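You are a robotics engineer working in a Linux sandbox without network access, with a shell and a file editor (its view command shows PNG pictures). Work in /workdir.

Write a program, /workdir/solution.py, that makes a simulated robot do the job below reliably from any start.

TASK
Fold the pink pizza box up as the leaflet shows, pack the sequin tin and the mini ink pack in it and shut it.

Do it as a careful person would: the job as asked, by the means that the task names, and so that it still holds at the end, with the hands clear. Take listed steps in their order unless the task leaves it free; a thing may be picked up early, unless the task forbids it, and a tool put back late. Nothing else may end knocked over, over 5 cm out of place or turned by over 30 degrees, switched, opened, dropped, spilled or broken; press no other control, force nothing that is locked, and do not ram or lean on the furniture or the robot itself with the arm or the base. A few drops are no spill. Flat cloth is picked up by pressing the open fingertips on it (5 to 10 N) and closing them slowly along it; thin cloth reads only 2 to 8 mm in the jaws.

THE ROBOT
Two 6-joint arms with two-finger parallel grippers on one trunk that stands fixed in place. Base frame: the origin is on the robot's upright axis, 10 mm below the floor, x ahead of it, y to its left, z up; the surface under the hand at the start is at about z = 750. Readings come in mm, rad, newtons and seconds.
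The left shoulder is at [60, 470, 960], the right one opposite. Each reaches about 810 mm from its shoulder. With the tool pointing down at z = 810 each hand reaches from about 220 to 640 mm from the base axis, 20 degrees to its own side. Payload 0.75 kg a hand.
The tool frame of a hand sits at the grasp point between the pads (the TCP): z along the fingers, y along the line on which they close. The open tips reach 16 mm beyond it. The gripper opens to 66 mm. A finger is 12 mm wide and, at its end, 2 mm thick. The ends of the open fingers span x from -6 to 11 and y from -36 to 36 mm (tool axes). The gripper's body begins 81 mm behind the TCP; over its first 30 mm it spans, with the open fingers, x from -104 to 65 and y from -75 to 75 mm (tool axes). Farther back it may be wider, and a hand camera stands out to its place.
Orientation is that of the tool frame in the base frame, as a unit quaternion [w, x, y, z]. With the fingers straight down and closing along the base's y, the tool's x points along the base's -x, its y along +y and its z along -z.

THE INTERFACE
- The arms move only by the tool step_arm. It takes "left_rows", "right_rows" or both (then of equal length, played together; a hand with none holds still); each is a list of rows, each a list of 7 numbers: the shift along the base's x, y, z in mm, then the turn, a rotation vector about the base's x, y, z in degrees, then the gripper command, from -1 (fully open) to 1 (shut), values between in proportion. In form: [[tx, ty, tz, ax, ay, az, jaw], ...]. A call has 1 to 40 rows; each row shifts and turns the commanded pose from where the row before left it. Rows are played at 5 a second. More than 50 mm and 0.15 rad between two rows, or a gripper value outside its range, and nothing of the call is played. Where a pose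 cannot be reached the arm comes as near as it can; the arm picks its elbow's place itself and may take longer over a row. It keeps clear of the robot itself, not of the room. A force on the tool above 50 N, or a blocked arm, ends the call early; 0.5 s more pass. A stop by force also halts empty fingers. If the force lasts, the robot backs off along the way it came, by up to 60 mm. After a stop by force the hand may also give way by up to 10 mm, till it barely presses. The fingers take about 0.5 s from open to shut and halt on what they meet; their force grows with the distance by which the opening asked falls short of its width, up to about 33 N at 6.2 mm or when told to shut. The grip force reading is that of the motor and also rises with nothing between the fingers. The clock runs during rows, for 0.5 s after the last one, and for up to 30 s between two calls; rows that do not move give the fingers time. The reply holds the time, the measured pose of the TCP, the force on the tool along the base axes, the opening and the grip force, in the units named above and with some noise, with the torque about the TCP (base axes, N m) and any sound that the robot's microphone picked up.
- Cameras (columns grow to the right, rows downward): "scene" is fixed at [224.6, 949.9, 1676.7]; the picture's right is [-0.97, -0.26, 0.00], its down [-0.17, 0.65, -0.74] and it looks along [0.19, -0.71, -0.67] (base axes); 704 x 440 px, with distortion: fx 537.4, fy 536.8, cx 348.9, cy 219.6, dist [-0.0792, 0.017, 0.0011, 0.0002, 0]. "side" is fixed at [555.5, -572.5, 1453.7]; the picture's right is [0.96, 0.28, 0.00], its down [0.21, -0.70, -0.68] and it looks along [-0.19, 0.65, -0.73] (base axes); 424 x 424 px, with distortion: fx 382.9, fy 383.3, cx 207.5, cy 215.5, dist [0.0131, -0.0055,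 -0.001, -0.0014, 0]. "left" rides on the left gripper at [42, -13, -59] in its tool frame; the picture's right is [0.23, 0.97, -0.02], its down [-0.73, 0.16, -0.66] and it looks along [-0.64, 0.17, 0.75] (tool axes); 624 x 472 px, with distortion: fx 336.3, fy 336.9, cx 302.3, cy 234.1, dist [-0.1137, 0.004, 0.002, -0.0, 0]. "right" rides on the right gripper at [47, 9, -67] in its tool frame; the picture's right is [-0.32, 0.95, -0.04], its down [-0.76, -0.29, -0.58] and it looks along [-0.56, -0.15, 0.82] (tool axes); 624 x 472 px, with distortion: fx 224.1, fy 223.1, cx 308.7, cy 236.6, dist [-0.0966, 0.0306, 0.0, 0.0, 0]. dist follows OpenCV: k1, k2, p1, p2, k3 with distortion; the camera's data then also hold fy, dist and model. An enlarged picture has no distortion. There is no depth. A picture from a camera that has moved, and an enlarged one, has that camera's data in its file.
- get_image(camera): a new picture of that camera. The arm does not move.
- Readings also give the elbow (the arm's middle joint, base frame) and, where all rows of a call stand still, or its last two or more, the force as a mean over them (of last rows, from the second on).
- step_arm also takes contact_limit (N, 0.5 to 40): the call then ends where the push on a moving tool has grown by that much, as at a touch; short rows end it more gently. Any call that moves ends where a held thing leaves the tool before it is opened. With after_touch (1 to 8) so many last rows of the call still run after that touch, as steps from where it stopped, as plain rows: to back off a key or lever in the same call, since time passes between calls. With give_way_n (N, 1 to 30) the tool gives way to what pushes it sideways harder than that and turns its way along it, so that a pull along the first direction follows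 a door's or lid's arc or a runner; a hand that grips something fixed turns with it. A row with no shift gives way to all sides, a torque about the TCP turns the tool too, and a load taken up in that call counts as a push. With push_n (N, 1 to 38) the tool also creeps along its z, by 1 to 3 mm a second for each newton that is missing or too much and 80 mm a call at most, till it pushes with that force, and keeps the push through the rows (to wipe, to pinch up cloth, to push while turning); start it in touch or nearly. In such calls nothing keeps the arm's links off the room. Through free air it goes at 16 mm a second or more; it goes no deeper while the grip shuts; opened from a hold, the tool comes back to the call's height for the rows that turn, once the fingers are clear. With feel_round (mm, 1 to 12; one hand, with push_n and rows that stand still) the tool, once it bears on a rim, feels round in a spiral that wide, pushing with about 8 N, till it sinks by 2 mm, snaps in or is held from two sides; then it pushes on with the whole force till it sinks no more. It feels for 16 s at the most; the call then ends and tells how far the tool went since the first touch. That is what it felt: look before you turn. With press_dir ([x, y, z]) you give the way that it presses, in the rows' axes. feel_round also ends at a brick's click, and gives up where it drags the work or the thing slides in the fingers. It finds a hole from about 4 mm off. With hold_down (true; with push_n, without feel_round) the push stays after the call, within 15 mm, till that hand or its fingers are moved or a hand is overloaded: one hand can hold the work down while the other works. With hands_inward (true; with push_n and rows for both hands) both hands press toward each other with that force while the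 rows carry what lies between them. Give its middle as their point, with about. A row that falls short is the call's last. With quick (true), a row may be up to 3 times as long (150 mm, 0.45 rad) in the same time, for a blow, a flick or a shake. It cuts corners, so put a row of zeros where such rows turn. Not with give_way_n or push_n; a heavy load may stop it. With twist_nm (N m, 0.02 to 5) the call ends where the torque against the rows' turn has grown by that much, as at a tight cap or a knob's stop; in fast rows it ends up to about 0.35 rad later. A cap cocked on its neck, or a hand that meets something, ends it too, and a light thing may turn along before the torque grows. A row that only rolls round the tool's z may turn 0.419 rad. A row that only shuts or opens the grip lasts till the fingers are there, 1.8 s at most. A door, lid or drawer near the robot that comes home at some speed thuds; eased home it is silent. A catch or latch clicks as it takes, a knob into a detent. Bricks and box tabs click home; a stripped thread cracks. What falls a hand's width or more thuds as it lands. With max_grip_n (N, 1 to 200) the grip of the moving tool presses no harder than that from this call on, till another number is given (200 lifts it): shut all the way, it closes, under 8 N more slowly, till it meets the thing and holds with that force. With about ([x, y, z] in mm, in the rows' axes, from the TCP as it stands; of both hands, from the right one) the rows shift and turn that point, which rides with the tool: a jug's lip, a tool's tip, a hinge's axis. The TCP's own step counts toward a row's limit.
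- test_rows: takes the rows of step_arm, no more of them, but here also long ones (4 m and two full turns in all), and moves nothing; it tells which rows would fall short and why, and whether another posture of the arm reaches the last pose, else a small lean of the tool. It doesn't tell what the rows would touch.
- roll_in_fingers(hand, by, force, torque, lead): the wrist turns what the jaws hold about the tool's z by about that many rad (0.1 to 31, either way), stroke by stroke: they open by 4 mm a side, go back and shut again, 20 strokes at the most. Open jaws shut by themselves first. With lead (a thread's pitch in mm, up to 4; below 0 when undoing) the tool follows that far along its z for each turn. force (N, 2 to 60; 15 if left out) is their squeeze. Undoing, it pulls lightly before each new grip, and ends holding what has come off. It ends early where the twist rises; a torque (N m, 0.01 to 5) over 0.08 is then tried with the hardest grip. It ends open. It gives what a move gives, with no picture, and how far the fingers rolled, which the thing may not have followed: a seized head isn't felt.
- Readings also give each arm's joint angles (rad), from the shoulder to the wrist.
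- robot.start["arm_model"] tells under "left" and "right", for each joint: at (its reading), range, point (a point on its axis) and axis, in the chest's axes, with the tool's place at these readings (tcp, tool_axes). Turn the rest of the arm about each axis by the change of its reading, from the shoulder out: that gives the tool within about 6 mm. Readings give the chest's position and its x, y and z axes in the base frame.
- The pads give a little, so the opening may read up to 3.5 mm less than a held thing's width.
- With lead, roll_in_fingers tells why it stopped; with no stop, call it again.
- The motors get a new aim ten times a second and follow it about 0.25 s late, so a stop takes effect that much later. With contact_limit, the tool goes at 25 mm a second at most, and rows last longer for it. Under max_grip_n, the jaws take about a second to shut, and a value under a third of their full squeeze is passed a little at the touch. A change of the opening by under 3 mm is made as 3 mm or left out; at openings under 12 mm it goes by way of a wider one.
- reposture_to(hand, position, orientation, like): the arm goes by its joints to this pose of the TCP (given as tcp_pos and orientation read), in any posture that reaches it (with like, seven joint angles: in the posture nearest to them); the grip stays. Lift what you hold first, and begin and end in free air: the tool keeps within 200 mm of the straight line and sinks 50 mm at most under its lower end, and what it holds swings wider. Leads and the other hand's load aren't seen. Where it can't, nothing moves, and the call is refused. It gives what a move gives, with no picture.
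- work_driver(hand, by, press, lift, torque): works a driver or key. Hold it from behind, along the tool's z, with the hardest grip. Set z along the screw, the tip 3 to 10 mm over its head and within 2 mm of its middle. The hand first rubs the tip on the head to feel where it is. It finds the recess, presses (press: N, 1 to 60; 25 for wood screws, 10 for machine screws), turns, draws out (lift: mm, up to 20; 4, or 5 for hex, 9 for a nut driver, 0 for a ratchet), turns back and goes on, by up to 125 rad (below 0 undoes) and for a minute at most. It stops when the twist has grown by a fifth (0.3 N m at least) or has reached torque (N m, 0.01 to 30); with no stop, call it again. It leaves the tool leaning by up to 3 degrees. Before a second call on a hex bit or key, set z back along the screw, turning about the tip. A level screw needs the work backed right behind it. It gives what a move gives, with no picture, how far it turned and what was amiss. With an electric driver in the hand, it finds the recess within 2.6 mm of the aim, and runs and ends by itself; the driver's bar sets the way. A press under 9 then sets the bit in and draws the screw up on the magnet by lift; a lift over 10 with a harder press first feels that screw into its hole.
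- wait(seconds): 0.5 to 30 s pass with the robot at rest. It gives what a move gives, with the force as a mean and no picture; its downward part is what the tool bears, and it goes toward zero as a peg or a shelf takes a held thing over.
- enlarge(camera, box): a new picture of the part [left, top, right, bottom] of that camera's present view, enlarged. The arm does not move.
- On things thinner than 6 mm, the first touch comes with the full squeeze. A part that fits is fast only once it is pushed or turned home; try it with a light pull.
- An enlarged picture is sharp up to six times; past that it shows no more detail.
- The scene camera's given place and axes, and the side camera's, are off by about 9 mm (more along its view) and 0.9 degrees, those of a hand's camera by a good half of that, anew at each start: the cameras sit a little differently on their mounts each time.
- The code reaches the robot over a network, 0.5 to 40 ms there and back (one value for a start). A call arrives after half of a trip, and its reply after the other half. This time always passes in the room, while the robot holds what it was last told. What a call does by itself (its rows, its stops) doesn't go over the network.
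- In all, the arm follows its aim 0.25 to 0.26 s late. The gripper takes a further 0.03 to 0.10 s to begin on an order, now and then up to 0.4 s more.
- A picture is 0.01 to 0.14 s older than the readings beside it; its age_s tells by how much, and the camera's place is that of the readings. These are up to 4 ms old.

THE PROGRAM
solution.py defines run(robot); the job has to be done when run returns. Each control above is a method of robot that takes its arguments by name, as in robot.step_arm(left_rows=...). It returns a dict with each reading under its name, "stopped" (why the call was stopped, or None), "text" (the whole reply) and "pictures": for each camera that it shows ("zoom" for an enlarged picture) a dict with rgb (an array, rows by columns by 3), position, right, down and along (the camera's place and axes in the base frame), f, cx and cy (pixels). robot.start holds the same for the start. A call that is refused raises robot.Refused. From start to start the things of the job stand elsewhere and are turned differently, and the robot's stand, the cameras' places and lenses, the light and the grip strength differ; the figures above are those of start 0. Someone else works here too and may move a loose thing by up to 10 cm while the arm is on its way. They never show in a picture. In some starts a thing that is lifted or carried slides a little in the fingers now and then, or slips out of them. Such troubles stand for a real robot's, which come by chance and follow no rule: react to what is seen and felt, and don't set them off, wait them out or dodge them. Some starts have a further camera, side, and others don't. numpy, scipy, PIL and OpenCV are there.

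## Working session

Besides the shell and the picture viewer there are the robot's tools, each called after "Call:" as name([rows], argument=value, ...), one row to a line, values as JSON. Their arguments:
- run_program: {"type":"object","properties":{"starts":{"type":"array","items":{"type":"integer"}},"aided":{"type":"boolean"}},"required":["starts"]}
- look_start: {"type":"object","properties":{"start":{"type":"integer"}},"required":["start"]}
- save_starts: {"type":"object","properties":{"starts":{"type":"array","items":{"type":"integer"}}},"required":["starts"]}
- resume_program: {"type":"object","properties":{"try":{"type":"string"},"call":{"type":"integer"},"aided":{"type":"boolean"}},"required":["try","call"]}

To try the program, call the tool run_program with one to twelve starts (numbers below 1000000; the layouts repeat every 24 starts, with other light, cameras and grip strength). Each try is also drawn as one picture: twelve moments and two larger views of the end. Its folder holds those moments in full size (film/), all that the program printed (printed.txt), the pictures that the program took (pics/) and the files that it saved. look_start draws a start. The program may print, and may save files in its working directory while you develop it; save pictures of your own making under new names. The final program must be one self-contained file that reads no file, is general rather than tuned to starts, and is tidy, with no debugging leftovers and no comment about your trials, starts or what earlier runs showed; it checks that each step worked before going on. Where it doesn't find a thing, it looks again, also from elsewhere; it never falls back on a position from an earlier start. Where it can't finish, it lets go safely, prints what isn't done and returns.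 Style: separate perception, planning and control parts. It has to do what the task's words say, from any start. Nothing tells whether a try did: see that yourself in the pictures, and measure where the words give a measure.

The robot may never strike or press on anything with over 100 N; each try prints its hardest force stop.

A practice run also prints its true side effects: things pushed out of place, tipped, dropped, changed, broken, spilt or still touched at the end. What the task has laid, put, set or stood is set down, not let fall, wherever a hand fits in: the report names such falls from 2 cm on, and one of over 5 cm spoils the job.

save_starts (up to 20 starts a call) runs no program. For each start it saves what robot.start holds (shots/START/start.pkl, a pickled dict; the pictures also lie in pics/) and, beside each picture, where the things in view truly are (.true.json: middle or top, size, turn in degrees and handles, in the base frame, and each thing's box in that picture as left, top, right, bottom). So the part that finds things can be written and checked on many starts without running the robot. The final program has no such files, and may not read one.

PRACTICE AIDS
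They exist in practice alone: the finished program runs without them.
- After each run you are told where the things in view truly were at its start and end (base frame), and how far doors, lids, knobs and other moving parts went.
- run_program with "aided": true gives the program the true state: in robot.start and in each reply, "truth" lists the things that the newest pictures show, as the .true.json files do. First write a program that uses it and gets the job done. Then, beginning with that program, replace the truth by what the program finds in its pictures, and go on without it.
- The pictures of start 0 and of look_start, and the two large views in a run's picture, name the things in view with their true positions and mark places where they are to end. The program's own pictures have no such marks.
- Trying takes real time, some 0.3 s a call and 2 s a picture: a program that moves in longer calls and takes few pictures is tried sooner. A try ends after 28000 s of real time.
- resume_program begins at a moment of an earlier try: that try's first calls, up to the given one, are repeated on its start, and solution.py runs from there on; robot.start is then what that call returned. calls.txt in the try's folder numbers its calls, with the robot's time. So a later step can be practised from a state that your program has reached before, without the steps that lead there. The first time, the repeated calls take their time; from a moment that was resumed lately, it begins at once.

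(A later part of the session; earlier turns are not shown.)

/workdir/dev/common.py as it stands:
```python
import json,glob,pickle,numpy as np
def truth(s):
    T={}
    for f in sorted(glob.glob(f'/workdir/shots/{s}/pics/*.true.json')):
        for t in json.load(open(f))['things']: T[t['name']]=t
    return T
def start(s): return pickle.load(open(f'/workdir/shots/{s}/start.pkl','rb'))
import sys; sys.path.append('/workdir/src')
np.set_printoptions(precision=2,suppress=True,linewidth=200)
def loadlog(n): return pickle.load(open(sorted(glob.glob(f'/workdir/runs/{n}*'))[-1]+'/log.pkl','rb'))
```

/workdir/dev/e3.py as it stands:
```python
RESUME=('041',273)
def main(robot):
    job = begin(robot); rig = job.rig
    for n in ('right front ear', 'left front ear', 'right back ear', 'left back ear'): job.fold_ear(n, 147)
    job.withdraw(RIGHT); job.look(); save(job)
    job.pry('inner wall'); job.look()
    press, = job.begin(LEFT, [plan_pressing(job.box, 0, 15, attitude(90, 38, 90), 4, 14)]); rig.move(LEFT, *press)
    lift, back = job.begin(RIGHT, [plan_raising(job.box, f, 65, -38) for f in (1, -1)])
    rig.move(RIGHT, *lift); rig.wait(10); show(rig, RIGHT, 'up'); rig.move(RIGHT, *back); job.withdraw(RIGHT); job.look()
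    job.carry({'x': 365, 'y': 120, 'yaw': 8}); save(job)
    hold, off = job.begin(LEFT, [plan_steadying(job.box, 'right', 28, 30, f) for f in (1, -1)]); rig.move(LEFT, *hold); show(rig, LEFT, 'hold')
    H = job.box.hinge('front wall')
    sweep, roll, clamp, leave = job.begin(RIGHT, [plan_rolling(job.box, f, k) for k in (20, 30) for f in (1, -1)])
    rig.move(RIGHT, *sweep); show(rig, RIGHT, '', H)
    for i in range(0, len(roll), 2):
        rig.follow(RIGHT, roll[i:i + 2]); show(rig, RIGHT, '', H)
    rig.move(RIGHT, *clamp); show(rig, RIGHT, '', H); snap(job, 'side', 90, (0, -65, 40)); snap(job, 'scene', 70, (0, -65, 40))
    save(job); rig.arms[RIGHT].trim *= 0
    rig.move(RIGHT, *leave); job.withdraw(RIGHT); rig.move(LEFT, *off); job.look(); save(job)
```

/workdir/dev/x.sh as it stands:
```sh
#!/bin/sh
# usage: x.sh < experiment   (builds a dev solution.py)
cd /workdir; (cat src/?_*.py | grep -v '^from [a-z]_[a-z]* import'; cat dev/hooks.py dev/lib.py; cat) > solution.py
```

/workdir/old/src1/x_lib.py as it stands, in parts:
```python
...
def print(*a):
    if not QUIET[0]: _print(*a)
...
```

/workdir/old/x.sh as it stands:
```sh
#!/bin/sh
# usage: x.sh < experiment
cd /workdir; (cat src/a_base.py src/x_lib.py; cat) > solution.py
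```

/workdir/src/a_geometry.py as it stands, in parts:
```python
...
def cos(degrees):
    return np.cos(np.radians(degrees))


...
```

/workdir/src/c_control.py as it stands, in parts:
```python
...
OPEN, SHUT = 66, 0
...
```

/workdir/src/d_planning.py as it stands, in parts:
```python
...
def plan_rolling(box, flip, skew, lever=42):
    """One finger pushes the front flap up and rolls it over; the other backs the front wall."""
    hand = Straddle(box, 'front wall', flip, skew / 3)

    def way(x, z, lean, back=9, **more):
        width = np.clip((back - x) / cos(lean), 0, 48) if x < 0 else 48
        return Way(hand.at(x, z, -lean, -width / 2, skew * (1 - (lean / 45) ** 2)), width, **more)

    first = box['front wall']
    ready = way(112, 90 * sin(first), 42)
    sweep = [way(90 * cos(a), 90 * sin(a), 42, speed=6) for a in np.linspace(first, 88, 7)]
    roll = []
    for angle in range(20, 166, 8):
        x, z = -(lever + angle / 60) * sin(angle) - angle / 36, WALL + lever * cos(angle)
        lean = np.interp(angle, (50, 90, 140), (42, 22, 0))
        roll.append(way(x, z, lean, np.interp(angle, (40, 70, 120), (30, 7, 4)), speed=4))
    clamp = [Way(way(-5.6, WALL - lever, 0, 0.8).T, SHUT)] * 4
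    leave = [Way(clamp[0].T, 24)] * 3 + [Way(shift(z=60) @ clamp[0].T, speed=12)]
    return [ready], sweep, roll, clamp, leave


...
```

Call:
resume_program(try="041_start0", call=273, aided=true)

```text
start 0: the program crashed; ended at 876 s after 87 calls; force stops 1, the hardest at 50 N; side effects: swap box front is still touched; swap box inner is still touched; swap box right side is still touched; picture: runs/047_start0/film.png
truly, at the start (base frame, mm): pink pizza box middle [417.0, 109.0, 750.0], turned -2.0 degrees; sequin tin middle [489.0, -254.0, 766.0], turned -36.0 degrees; pink pizza box inside top [417.0, 110.0, 751.0], turned -2.0 degrees; mini ink pack middle [420.0, -230.0, 766.0], turned -120.0 degrees; pink pizza box left side middle [310.0, 112.0, 750.0], turned to -0.0 degrees (shut 90.0, open 0.0); pink pizza box left back ear middle [314.0, 202.0, 750.0], turned to 0.0 degrees (shut 90.0, open 0.0); small project board middle [444.0, -245.0, 753.0], turned 44.0 degrees; pink pizza box inner wall middle [412.0, -38.0, 750.0], turned to 0.0 degrees (shut 90.0, open 0.0); pink pizza box back wall middle [420.0, 199.0, 750.0], turned to -0.0 degrees (shut 90.0, open 0.0); pink pizza box left front ear middle [308.0, 21.0, 750.0], turned to -0.0 degrees (shut 90.0, open 0.0); pink pizza box wall top middle [413.0, -10.0, 750.0], turned to -0.0 degrees (shut 90.0, open 0.0); pink pizza box left lid wing middle [326.0, 293.0, 750.0], turned to 0.0 degrees (shut 90.0, open 0.0); pink pizza box front wall middle [414.0, 18.0, 750.0], turned to -0.0 degrees (shut 90.0, open 0.0); pink pizza box lid middle [423.0, 286.0, 750.0], turned to 0.0 degrees (shut 90.0, open 0.0); pink pizza box right side middle [524.0, 105.0, 750.0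], turned to -0.0 degrees (shut 90.0, open 0.0); pink pizza box right back ear middle [527.0, 195.0, 750.0], turned to 0.0 degrees (shut 90.0, open 0.0)
truly, at the end (base frame, mm): pink pizza box middle [368.0, 125.0, 750.0], turned 7.0 degrees; sequin tin middle [489.0, -254.0, 766.0], turned -36.0 degrees; pink pizza box inside top [368.0, 126.0, 751.0], turned 7.0 degrees; mini ink pack middle [420.0, -230.0, 766.0], turned -120.0 degrees; pink pizza box inner wall middle [373.0, 89.0, 814.0], turned to 38.4 degrees (shut 90.0, open 0.0); pink pizza box wall top middle [376.0, 64.0, 805.0], turned to 33.5 degrees (shut 90.0, open 0.0); pink pizza box right side middle [448.0, 135.0, 777.0], turned to 90.7 degrees (shut 90.0, open 0.0); pink pizza box front wall middle [376.0, 62.0, 777.0], turned to 91.5 degrees (shut 90.0, open 0.0); pink pizza box right back ear middle [413.0, 195.0, 776.0], turned to 87.0 degrees (shut 90.0, open 0.0); pink pizza box right front ear middle [437.0, 95.0, 776.0], turned to 145.7 degrees (shut 90.0, open 0.0); pink pizza box left front ear middle [320.0, 61.0, 780.0], turned to 98.9 degrees (shut 90.0, open 0.0); pink pizza box left side middle [284.0, 114.0, 776.0], turned to 81.2 degrees (shut 90.0, open 0.0); pink pizza box back wall middle [357.0, 215.0, 751.0], turned to 0.0 degrees (shut 90.0, open 0.0); pink pizza box left back ear middle [303.0, 181.0, 780.0], turned to 87.4 degrees (shut 90.0, open 0.0); pink pizza box right lid wing middle [442.0, 317.0, 751.0], turned to 0.5 degrees (shut 90.0, open 0.0); pink pizza box lid middle [346.0, 301.0, 751.0], turned to -0.0 degrees (shut 90.0, open 0.0)
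truly, parts that move: pink pizza box left side turns from 90 (shut) to 0 (open) degrees: -0 at the start, -0 to 82.8 on the way, 81.2 at the end; pink pizza box left back ear turns from 90 (shut) to 0 (open) degrees: 0 at the start, 0 to 147.2 on the way, 87.4 at the end; pink pizza box inner wall turns from 90 (shut) to 0 (open) degrees: 0 at the start, -5.1 to 40 on the way, 38.4 at the end; pink pizza box back wall turns from 90 (shut) to 0 (open) degrees: -0 at the start, -1.3 to 1.5 on the way, 0 at the end; pink pizza box left front ear turns from 90 (shut) to 0 (open) degrees: -0 at the start, -0 to 146.8 on the way, 98.9 at the end; pink pizza box wall top turns from 90 (shut) to 0 (open) degrees: -0 at the start, -4.7 to 33.5 on the way, 33.5 at the end; pink pizza box left lid wing turns from 90 (shut) to 0 (open) degrees: 0 at the start, 0 to 0.5 on the way, 0.5 at the end; pink pizza box front wall turns from 90 (shut) to 0 (open) degrees: -0 at the start, -8.4 to 91.7 on the way, 91.5 at the end
33 box 393 189 754 0 2 FW-8 WT2 IW4 LS82 LFE88 LBE77 RS82 RFE88 RBE146
295 ear l e 1.0 -1.8 0.1 F 3 -5 0 w0.9/33 box 393 189 753 0 2 FW-7 WT2 IW3 LS82 LFE88 LBE147 RS80 RFE88 RBE87
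    box 392 188 751 0 0 LS82 LFE88 LBE88 RS80 RFE88 RBE87
[304 ]
308 pinch l e 4.4 -1.0 1.4 F 9 -16 31 w55.4/8 box 392 188 751 0 0 LS82 LFE88 LBE88 RS80 RFE88 RBE87
309 half l e 3.4 -1.7 1.8 F 12 -18 12 w54.7/6 box 392 189 751 0 0 WT12 IW14 LS82 LFE88 LBE88 RS80 RFE88 RBE87
313 peak l e 1.5 -3.8 1.4 F 5 -9 12 w47.1/8 box 392 196 751 -1 0 WT4 IW40 LS80 LFE96 LBE88 RS80 RFE88 RBE87
    box 393 199 751 -1 0 IW19 LS80 LFE88 LBE87 RS80 RFE88 RBE87
328 up r e 1.1 -1.4 0.9 F -10 -14 2 w0.9/33 box 393 199 750 -1 0 FW63 WT-5 IW-5 LS80 LFE88 LBE87 RS80 RFE88 RBE87
    box 392 200 751 -1 0 FW34 IW7 LS80 LFE88 LBE87 RS80 RFE88 RBE87
    box 364 124 751 8 0 FW33 IW7 LS80 LFE88 LBE87 RS78 RFE88 RBE87
[345 ]
348 hold l e 2.1 -0.3 3.4 F 8 -2 14 w0.9/34 box 367 121 751 9 0 FW33 IW7 LS80 LFE87 LBE87 RS91 RFE88 RBE87
351  r e 0.2 0.4 1.1 F -9 -9 1 w47.8/0 box 367 121 750 9 0 FW84 WT5 IW13 LS80 LFE88 LBE87 RS91 RFE90 RBE87
353  r e 1.9 0.9 0.5 F -8 -12 3 w47.6/0 box 367 121 750 8 0 FW90 WT10 IW23 LS80 LFE92 LBE87 RS91 RFE90 RBE87
355  r e -0.1 1.1 0.3 F -7 -12 3 w47.6/0 box 367 121 750 8 0 FW91 WT20 IW31 LS80 LFE94 LBE87 RS91 RFE92 RBE87
357  r e 2.4 2.2 5.8 F -4 -14 2 w48.5/2 box 367 121 750 8 0 FW91 WT24 IW34 LS80 LFE95 LBE87 RS91 RFE117 RBE87
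359  r e 1.0 3.4 10.5 F -17 -36 22 w49.0/4 box 368 124 750 8 0 FW92 WT31 IW36 LS81 LFE99 LBE87 RS91 RFE159 RBE87
Traceback (most recent call last):
  File "solution.py", line 1134, in run
    try: main(TAP)
         ~~~~^^^^^
  File "solution.py", line 1176, in main
    rig.follow(RIGHT, roll[i:i + 2]); show(rig, RIGHT, '', H)
    ~~~~~~~~~~^^^^^^^^^^^^^^^^^^^^^^
  File "solution.py", line 743, in follow
    self.move(hand, way)
    ~~~~~~~~~^^^^^^^^^^^
  File "solution.py", line 688, in move
    self.play({hand: self.arms[hand].rows_along(ways)})
    ~~~~~~~~~^^^^^^^^^^^^^^^^^^^^^^^^^^^^^^^^^^^^^^^^^^
  File "solution.py", line 685, in play
    raise Trouble(fault)
<run_path>.Trouble: stopped in row 2 (right hand): the force on the tool passed its limit at 50 N (the readings are from after the stop); the commanded pose is now the measured one
```

```bash
cd /workdir && python3 - <<'E'
p='src/d_planning.py'; s=open(p).read()
s=s.replace("width = np.clip((back - x) / cos(lean), 0, 48) if x < 0 else 48","width = min((back - x) / cos(lean), OPEN) if x < 0 else 48")
s=s.replace("np.interp(angle, (40, 70, 120), (30, 7, 4))","np.interp(angle, (20, 50, 90, 120), (21, 8, 8, 4))")
open(p,'w').write(s)
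p='dev/e3.py'; s=open(p).read()
a=s.index("    for n in ("); b=s.index("    hold, off")
s=(s[:a]+s[b:]).replace("('041',273)","('047',345)").replace("roll[i:i + 2])","roll[i:i + 2], 6)")
open(p,'w').write(s)
E
dev/x.sh < dev/e3.py
```

```text
(no output)
```

Call:
resume_program(try="047_start0", call=345, aided=true)

```text
start 0: the program crashed; ended at 881 s after 19 calls; force stops 0; side effects: swap box front is still touched; swap box inner is still touched; swap box right side is still touched; picture: runs/048_start0/film.png
truly, at the start (base frame, mm): pink pizza box middle [417.0, 109.0, 750.0], turned -2.0 degrees; sequin tin middle [489.0, -254.0, 766.0], turned -36.0 degrees; pink pizza box inside top [417.0, 110.0, 751.0], turned -2.0 degrees; mini ink pack middle [420.0, -230.0, 766.0], turned -120.0 degrees; pink pizza box left side middle [310.0, 112.0, 750.0], turned to -0.0 degrees (shut 90.0, open 0.0); pink pizza box left back ear middle [314.0, 202.0, 750.0], turned to 0.0 degrees (shut 90.0, open 0.0); small project board middle [444.0, -245.0, 753.0], turned 44.0 degrees; pink pizza box inner wall middle [412.0, -38.0, 750.0], turned to 0.0 degrees (shut 90.0, open 0.0); pink pizza box back wall middle [420.0, 199.0, 750.0], turned to -0.0 degrees (shut 90.0, open 0.0); pink pizza box left front ear middle [308.0, 21.0, 750.0], turned to -0.0 degrees (shut 90.0, open 0.0); pink pizza box wall top middle [413.0, -10.0, 750.0], turned to -0.0 degrees (shut 90.0, open 0.0); pink pizza box left lid wing middle [326.0, 293.0, 750.0], turned to 0.0 degrees (shut 90.0, open 0.0); pink pizza box front wall middle [414.0, 18.0, 750.0], turned to -0.0 degrees (shut 90.0, open 0.0); pink pizza box lid middle [423.0, 286.0, 750.0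], turned to 0.0 degrees (shut 90.0, open 0.0); pink pizza box right side middle [524.0, 105.0, 750.0], turned to -0.0 degrees (shut 90.0, open 0.0); pink pizza box right back ear middle [527.0, 195.0, 750.0], turned to 0.0 degrees (shut 90.0, open 0.0)
truly, at the end (base frame, mm): pink pizza box middle [366.0, 121.0, 751.0], turned 8.0 degrees; sequin tin middle [489.0, -254.0, 766.0], turned -36.0 degrees; pink pizza box inside top [366.0, 122.0, 752.0], turned 8.0 degrees; mini ink pack middle [420.0, -230.0, 766.0], turned -120.0 degrees; pink pizza box inner wall middle [372.0, 79.0, 796.0], turned to 110.9 degrees (shut 90.0, open 0.0); pink pizza box wall top middle [375.0, 56.0, 805.0], turned to 6.7 degrees (shut 90.0, open 0.0); pink pizza box front wall middle [375.0, 56.0, 777.0], turned to 88.8 degrees (shut 90.0, open 0.0); pink pizza box right side middle [446.0, 132.0, 777.0], turned to 91.1 degrees (shut 90.0, open 0.0); pink pizza box right back ear middle [410.0, 191.0, 776.0], turned to 87.0 degrees (shut 90.0, open 0.0); pink pizza box left front ear middle [321.0, 51.0, 779.0], turned to 89.4 degrees (shut 90.0, open 0.0); pink pizza box right front ear middle [426.0, 66.0, 776.0], turned to 89.6 degrees (shut 90.0, open 0.0); pink pizza box left side middle [284.0, 109.0, 776.0], turned to 84.6 degrees (shut 90.0, open 0.0); pink pizza box back wall middle [354.0, 210.0, 751.0], turned to -0.0 degrees (shut 90.0, open 0.0); pink pizza box left back ear middle [302.0, 176.0, 779.0], turned to 87.4 degrees (shut 90.0, open 0.0); pink pizza box right lid wing middle [438.0, 313.0, 751.0], turned to 0.5 degrees (shut 90.0, open 0.0); pink pizza box lid middle [342.0, 297.0, 751.0], turned to -0.0 degrees (shut 90.0, open 0.0)
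truly, parts that move: pink pizza box left side turns from 90 (shut) to 0 (open) degrees: -0 at the start, -0 to 84.6 on the way, 84.6 at the end; pink pizza box left back ear turns from 90 (shut) to 0 (open) degrees: 0 at the start, 0 to 147.2 on the way, 87.4 at the end; pink pizza box inner wall turns from 90 (shut) to 0 (open) degrees: 0 at the start, -5.1 to 110.9 on the way, 110.9 at the end; pink pizza box back wall turns from 90 (shut) to 0 (open) degrees: -0 at the start, -1.3 to 1.5 on the way, -0 at the end; pink pizza box left front ear turns from 90 (shut) to 0 (open) degrees: -0 at the start, -0 to 146.8 on the way, 89.4 at the end; pink pizza box wall top turns from 90 (shut) to 0 (open) degrees: -0 at the start, -4.7 to 25.5 on the way, 6.7 at the end; pink pizza box left lid wing turns from 90 (shut) to 0 (open) degrees: 0 at the start, 0 to 0.5 on the way, 0.5 at the end; pink pizza box front wall turns from 90 (shut) to 0 (open) degrees: -0 at the start, -8.4 to 91 on the way, 88.8 at the end
348 hold l e 2.1 -1.1 3.7 F 10 -5 16 w0.9/32 box 367 121 750 8 0 FW33 IW7 LS80 LFE87 LBE87 RS91 RFE88 RBE87
351  r e 0.1 1.6 1.6 F -8 -10 3 w47.8/0 box 367 121 750 8 0 FW84 WT5 IW13 LS80 LFE88 LBE87 RS91 RFE90 RBE87
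353  r e 0.7 1.4 0.4 F -7 -11 4 w51.7/0 box 367 121 750 8 0 FW90 WT10 IW23 LS80 LFE92 LBE87 RS91 RFE90 RBE87
355  r e -0.3 2.1 0.7 F -9 -13 2 w54.6/0 box 367 121 750 8 0 FW91 WT19 IW32 LS80 LFE94 LBE87 RS91 RFE90 RBE87
357  r e -0.1 1.2 4.4 F 0 -3 -4 w57.5/0 box 367 121 750 8 0 FW91 WT25 IW39 LS81 LFE95 LBE87 RS91 RFE90 RBE87
359  r e 0.5 -0.5 -0.9 F -6 -12 4 w60.4/0 box 367 121 750 8 0 FW90 WT23 IW63 LS82 LFE95 LBE87 RS91 RFE90 RBE87
361  r e -0.3 0.6 1.5 F -7 -17 7 w56.8/0 box 366 121 750 8 0 FW91 WT19 IW78 LS83 LFE95 LBE87 RS91 RFE110 RBE87
363  r e -0.1 -1.7 -2.0 F -8 -16 3 w50.8/0 box 366 121 750 8 0 FW90 WT22 IW94 LS84 LFE91 LBE87 RS91 RFE90 RBE87
Traceback (most recent call last):
  File "solution.py", line 1134, in run
    try: main(TAP)
         ~~~~^^^^^
  File "solution.py", line 1169, in main
    rig.follow(RIGHT, roll[i:i + 2], 6); show(rig, RIGHT, '', H)
    ~~~~~~~~~~^^^^^^^^^^^^^^^^^^^^^^^^^
  File "solution.py", line 743, in follow
    self.move(hand, way)
    ~~~~~~~~~^^^^^^^^^^^
  File "solution.py", line 688, in move
    self.play({hand: self.arms[hand].rows_along(ways)})
    ~~~~~~~~~^^^^^^^^^^^^^^^^^^^^^^^^^^^^^^^^^^^^^^^^^^
  File "solution.py", line 685, in play
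    raise Trouble(fault)
<run_path>.Trouble: stopped in row 1 (right hand): the held thing left the tool; the commanded pose is now the measured one
```

```bash
cd /workdir && python3 - <<'E'
import sys; sys.path.append('dev')
from common import *
L=loadlog('048')
for n,k,r in L[-3:]:
    print(np.array(k['right_rows']),r['right_tcp_pos'],r['right_grip_width'],r['right_grip_force'],r['time'])
print(L[-1][2]['text'])
E
```

```text
[[-1.24  1.21 -4.68 -3.45 -1.57 -0.47 -0.67]] [370.1, 76.4, 803.7] 53.9 0.0 877.7
[[ 0.06  0.63 -2.77 -3.19 -1.38 -0.34 -0.57]] [368.7, 77.3, 800.3] 50.8 0.1 879.0
[[ 0.43  0.49 -2.53 -3.22 -1.27 -0.13 -0.46]] [368.3, 77.6, 797.5] 46.6 27.2 880.7
time: 880.7
left_tcp_pos: [438.5, 153.9, 794.9]
left_orientation: [0.17, 0.726, -0.64, 0.188]
left_force: [1.2, 1.1, 3.8]
left_ft_torque: [0.28, 0.2, -0.13]
left_grip_width: 0.9
left_grip_force: 33.3
left_joint angles: [0.538, 0.576, 0.0, 1.772, 0.757, 0.606, 1.639]
left_elbow: [243.4, 361.0, 1179.0]
right_tcp_pos: [368.3, 77.6, 797.5]
right_orientation: [0.15, -0.027, 0.981, 0.118]
right_force: [1.3, 4.9, 3.3]
right_ft_torque: [-0.76, -0.12, -0.24]
right_grip_width: 46.6
right_grip_force: 27.2
right_joint angles: [1.107, 0.944, 0.0, 0.984, -0.195, 0.867, 1.15]
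right_elbow: [184.9, -222.1, 1088.1]
right joints allow a turn about the tool's z of: [1.92, -4.189]
chest position: [-0.1, 0.1, 960.0]
chest axes: [[1.0, 0.0, 0.0002], [0.0, 1.0, 0.0], [-0.0002, 0.0, 1.0]]
stopped in row 1 (right hand): the held thing left the tool; the commanded pose is now the measured one
```

```bash
cd /workdir && wc -l src/*.py dev/*.py && cat src/a_geometry.py
```

```text
  252 src/a_geometry.py
  288 src/b_perception.py
  206 src/c_control.py
  189 src/d_planning.py
  153 src/e_job.py
   29 dev/c1.py
   37 dev/c2.py
   18 dev/c3.py
   10 dev/common.py
   22 dev/e1.py
   18 dev/e2.py
   12 dev/e3.py
   25 dev/e4.py
   11 dev/feas.py
   52 dev/hooks.py
   25 dev/lib.py
   12 dev/mont.py
    7 dev/t1.py
   18 dev/top.py
   10 dev/wr.py
 1394 total
"""Folds the pizza box as its leaflet shows, packs the tin and the ink pack, and shuts it.

Lengths are in mm and angles in degrees, but for joint angles and rotation vectors (rad).
"""
import cv2
import numpy as np
from scipy.optimize import least_squares
from scipy.spatial.transform import Rotation

# ======================================================================================
# Geometry
# ======================================================================================

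X, Y, Z = np.eye(3)
LEFT, RIGHT = 'left', 'right'


def sin(degrees):
    return np.sin(np.radians(degrees))


def cos(degrees):
    return np.cos(np.radians(degrees))


def wrap(degrees, period=360):
    return (degrees + period / 2) % period - period / 2


def bearing(v):
    return np.degrees(np.arctan2(v[1], v[0]))


def unit(v):
    v = np.asarray(v, float)
    return v / np.maximum(np.linalg.norm(v, axis=-1, keepdims=True), 1e-9)


def exp(vector):
    return cv2.Rodrigues(np.asarray(vector, float))[0]


def log(R):
    return Rotation.from_matrix(R).as_rotvec()


def pose(R, p=(0, 0, 0)):
    T = np.eye(4)
    T[:3, :3], T[:3, 3] = R, p
    return T


def shift(x=0, y=0, z=0):
    return pose(np.eye(3), (x, y, z))


def turn(axis, degrees):
    return pose(exp(np.asarray(axis) * np.radians(degrees)))


def inv(T):
    return pose(T[:3, :3].T, -T[:3, :3].T @ T[:3, 3])


def apply(T, points):
    return np.asarray(points, float) @ T[:3, :3].T + T[:3, 3]


def small_motion(six):
    return pose(exp(six[:3]), six[3:])


def difference(A, B):
    """The shift and the rotation vector, in base axes, that lead from pose A to pose B."""
    return B[:3, 3] - A[:3, 3], log(B[:3, :3] @ A[:3, :3].T)


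def attitude(yaw, lean=0, toward=0):
    """Fingers down, the camera looking along `yaw`, the wrist leaning to the bearing `toward`."""
    return turn([-sin(toward), cos(toward), 0], lean) @ turn(Z, yaw) @ turn(Y, 180)


# ---- The arms. Poses of a hand are those of the point midway between its fingertips. ----

SHOULDER = {LEFT: np.array([60., 470, 960]), RIGHT: np.array([60., -470, 960])}
UPPER_ARM = np.array([59.55, 0, 300])
FOREARM, HAND_LENGTH = 300, 216
TCP_TO_TIP = shift(z=16)
JOINT_LOW = np.radians([-170, -100, -10, -172, -100, -172])
JOINT_HIGH = np.radians([170, 69, 176, 172, 124, 172])
HAND_BODY = np.array([(x, y, -97.) for x in (-15, 15) for y in (-75, 75)]
                     + [(x, y, -97.) for x in (-104, 65) for y in (-25, 25)])
PLATFORM_FRONT, PLATFORM_TOP = 183, 848


def about_y(a):
    c, s = np.cos(a), np.sin(a)
    return np.array([[c, 0, s], [0, 1, 0], [-s, 0, c]])


def about_z(a):
    c, s = np.cos(a), np.sin(a)
    return np.array([[c, -s, 0], [s, c, 0], [0, 0, 1]])


def arm_chain(hand, q):
    """The hand's pose, and a point on each joint's axis with that axis."""
    waist = about_z(q[0])
    upper = waist @ about_y(q[1])
    fore = upper @ about_y(q[2])
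    rolled = fore @ about_z(q[3])
    tool = rolled @ about_y(q[4]) @ about_z(q[5])
    shoulder = SHOULDER[hand]
    elbow = shoulder + upper @ UPPER_ARM
    wrist = elbow + FOREARM * fore[:, 2]
    points = np.array([shoulder, shoulder, elbow, wrist, wrist, wrist])
    axes = np.array([Z, waist[:, 1], waist[:, 1], fore[:, 2], rolled[:, 1], tool[:, 2]])
    return pose(tool, wrist + HAND_LENGTH * tool[:, 2]), points, axes


def forward(hand, q):
    return arm_chain(hand, q)[0]


def inverse(hand, T):
    """The joint angles for a pose of the hand, or None if it is too far away."""
    wrist = T[:3, 3] - HAND_LENGTH * T[:3, 2] - SHOULDER[hand]
    upper, crank = np.linalg.norm(UPPER_ARM), np.arctan2(UPPER_ARM[0], UPPER_ARM[2])
    c = (wrist @ wrist - upper ** 2 - FOREARM ** 2) / (2 * upper * FOREARM)
    if abs(c) > 1:
        return None
    bend, waist = np.arccos(c), np.arctan2(wrist[1], wrist[0])
    lift = (np.arctan2(np.hypot(*wrist[:2]), wrist[2]) - crank
            - np.arctan2(FOREARM * np.sin(bend), upper + FOREARM * c))
    M = (about_z(waist) @ about_y(lift + bend + crank)).T @ T[:3, :3]
    return np.array([waist, lift, bend + crank, np.arctan2(M[1, 2], M[0, 2]),
                     np.arccos(np.clip(M[2, 2], -1, 1)), np.arctan2(M[2, 1], -M[2, 0])])


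def meets_platform(T):
    body = apply(T, HAND_BODY)
    return bool(np.any((body[:, 0] < PLATFORM_FRONT) & (body[:, 2] < PLATFORM_TOP)))


def gravity_torques(hand, q):
    T, points, axes = arm_chain(hand, q)
    shoulder, elbow, wrist = points[[0, 2, 3]]
    masses = [(1, (shoulder + elbow) / 2, 0.8), (2, (elbow + wrist) / 2, 0.75),
              (5, wrist + 90 * T[:3, 2] - 12 * T[:3, 0], 0.75)]
    torques = np.zeros(6)
    for last, centre, mass in masses:
        moments = (np.cross(centre - points, -9.81e-3 * mass * Z) * axes).sum(1)
        torques[:last + 1] += moments[:last + 1]
    return torques


def read_joints(reply, hand):
    q = np.delete(np.array(reply[hand + '_joint angles']), 2)
    return q * [-1, 1, 1, -1, 1, -1] if hand == LEFT else q


def read_tcp(reply, hand):
    w, x, y, z = reply[hand + '_orientation']
    return pose(Rotation.from_quat([x, y, z, w]).as_matrix(), reply[hand + '_tcp_pos'])


# ---- The box. Its frame lies in the middle of the base's card: x across, y toward the lid. ----

CARD = 1.6
WALL = 52.0
HALF_WIDTH, HALF_LENGTH = 81.0, 64.6
SIDES = {'left': -1, 'right': 1}


class Panel:
    """A convex piece of the flat blank. `creases` numbers the edges that are not cut."""

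    def __init__(self, parent, pivot, outward, corners, creases):
        self.parent = parent
        self.hinge = shift(*pivot) @ turn(Z, outward)
        self.unhinge = inv(self.hinge)
        self.corners = np.array([(x, y, 0.) for x, y in corners])
        self.edges = np.roll(self.corners, -1, 0) - self.corners
        self.normals = unit(np.cross(self.edges, Z))
        self.normals *= np.sign(self.normals[0] @ (self.corners[0] - self.corners.mean(0)))
        self.cut = [i for i in range(len(corners)) if i not in creases]


def make_panels():
    def strip(parent, y0, half0, y1, half1, creases):
        return Panel(parent, (0, y0), 90 * np.sign(y0),
                     [(-half0, y0), (half0, y0), (half1, y1), (-half1, y1)], creases)

    panels = {'base': strip(None, -64.6, 81, 64.6, 81, (0, 1, 2, 3)),
              'front wall': strip('base', -64.6, 82.3, -116.6, 82.3, (0, 2)),
              'wall top': strip('front wall', -116.6, 78.7, -121.4, 78.7, (0, 2)),
              'inner wall': strip('wall top', -121.4, 78.7, -171.3, 75.9, (0,)),
              'back wall': strip('base', 64.6, 81.3, 116.7, 81.3, (0, 2)),
              'lid': strip('back wall', 116.7, 77.2, 238.6, 77.2, (0, 1, 2, 3)),
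              'lid flap': strip('lid', 238.6, 73.7, 282.7, 61.7, (0,))}
    for side, s in SIDES.items():
        def piece(parent, pivot, outward, corners, creases):
            return Panel(parent, (s * pivot[0], pivot[1]), outward,
                         [(s * x, y) for x, y in corners], creases)
        wall = side + ' side'
        panels[wall] = piece('base', (81, 0), 90 - 90 * s,
                             [(81, -62.3), (81, 62.3), (133, 62.3), (133, -62.3)], (0, 1, 3))
        panels[side + ' front ear'] = piece(wall, (81, -62.3), -90, [
            (83.5, -62.3), (131.7, -62.3), (131.7, -101), (122, -121.6), (83.5, -121.6)], (0,))
        panels[side + ' back ear'] = piece(wall, (81, 62.3), 90, [
            (83.5, 62.3), (131.7, 62.3), (131.7, 99.5), (122, 119), (83.5, 119)], (0,))
        panels[side + ' lid wing'] = piece('lid', (77.2, 116.7), 90 - 90 * s, [
            (77.2, 233.8), (77.2, 121.6), (86, 123.2), (95.8, 129.2), (105.3, 139.8), (114.3, 153.8),
            (122.9, 170.8), (122.9, 216.3)], (0,))
    return panels


PANELS = make_panels()
HINGES = [name for name in PANELS if name != 'base']


class Box:
    """Where the box is and how far each crease is folded."""

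    def __init__(self, values):
        self.values = {'roll': 0., 'pitch': 0., **dict.fromkeys(HINGES, 0.), **values}
        v = self.values
        self.frame = (shift(v['x'], v['y'], v['z']) @ turn(Z, v['yaw'])
                      @ turn(X, v['pitch']) @ turn(Y, v['roll']))
        self.placed = {'base': self.frame}
        for name in HINGES:
            self.placed[name] = self.hinge(name) @ turn(Y, -v[name]) @ PANELS[name].unhinge

    def __getitem__(self, name):
        return self.values[name]

    def but(self, changes):
        return Box({**self.values, **dict(changes)})

    def hinge(self, name):
        """The frame of a crease: x along the unfolded flap, z to the side that it folds to."""
        return self.placed[PANELS[name].parent] @ PANELS[name].hinge

    def corners(self, name):
        return apply(self.placed[name], PANELS[name].corners)

    def all_corners(self):
        return np.concatenate([self.corners(name) for name in PANELS])

    @property
    def top(self):
        return self.all_corners()[:, 2].max()
```

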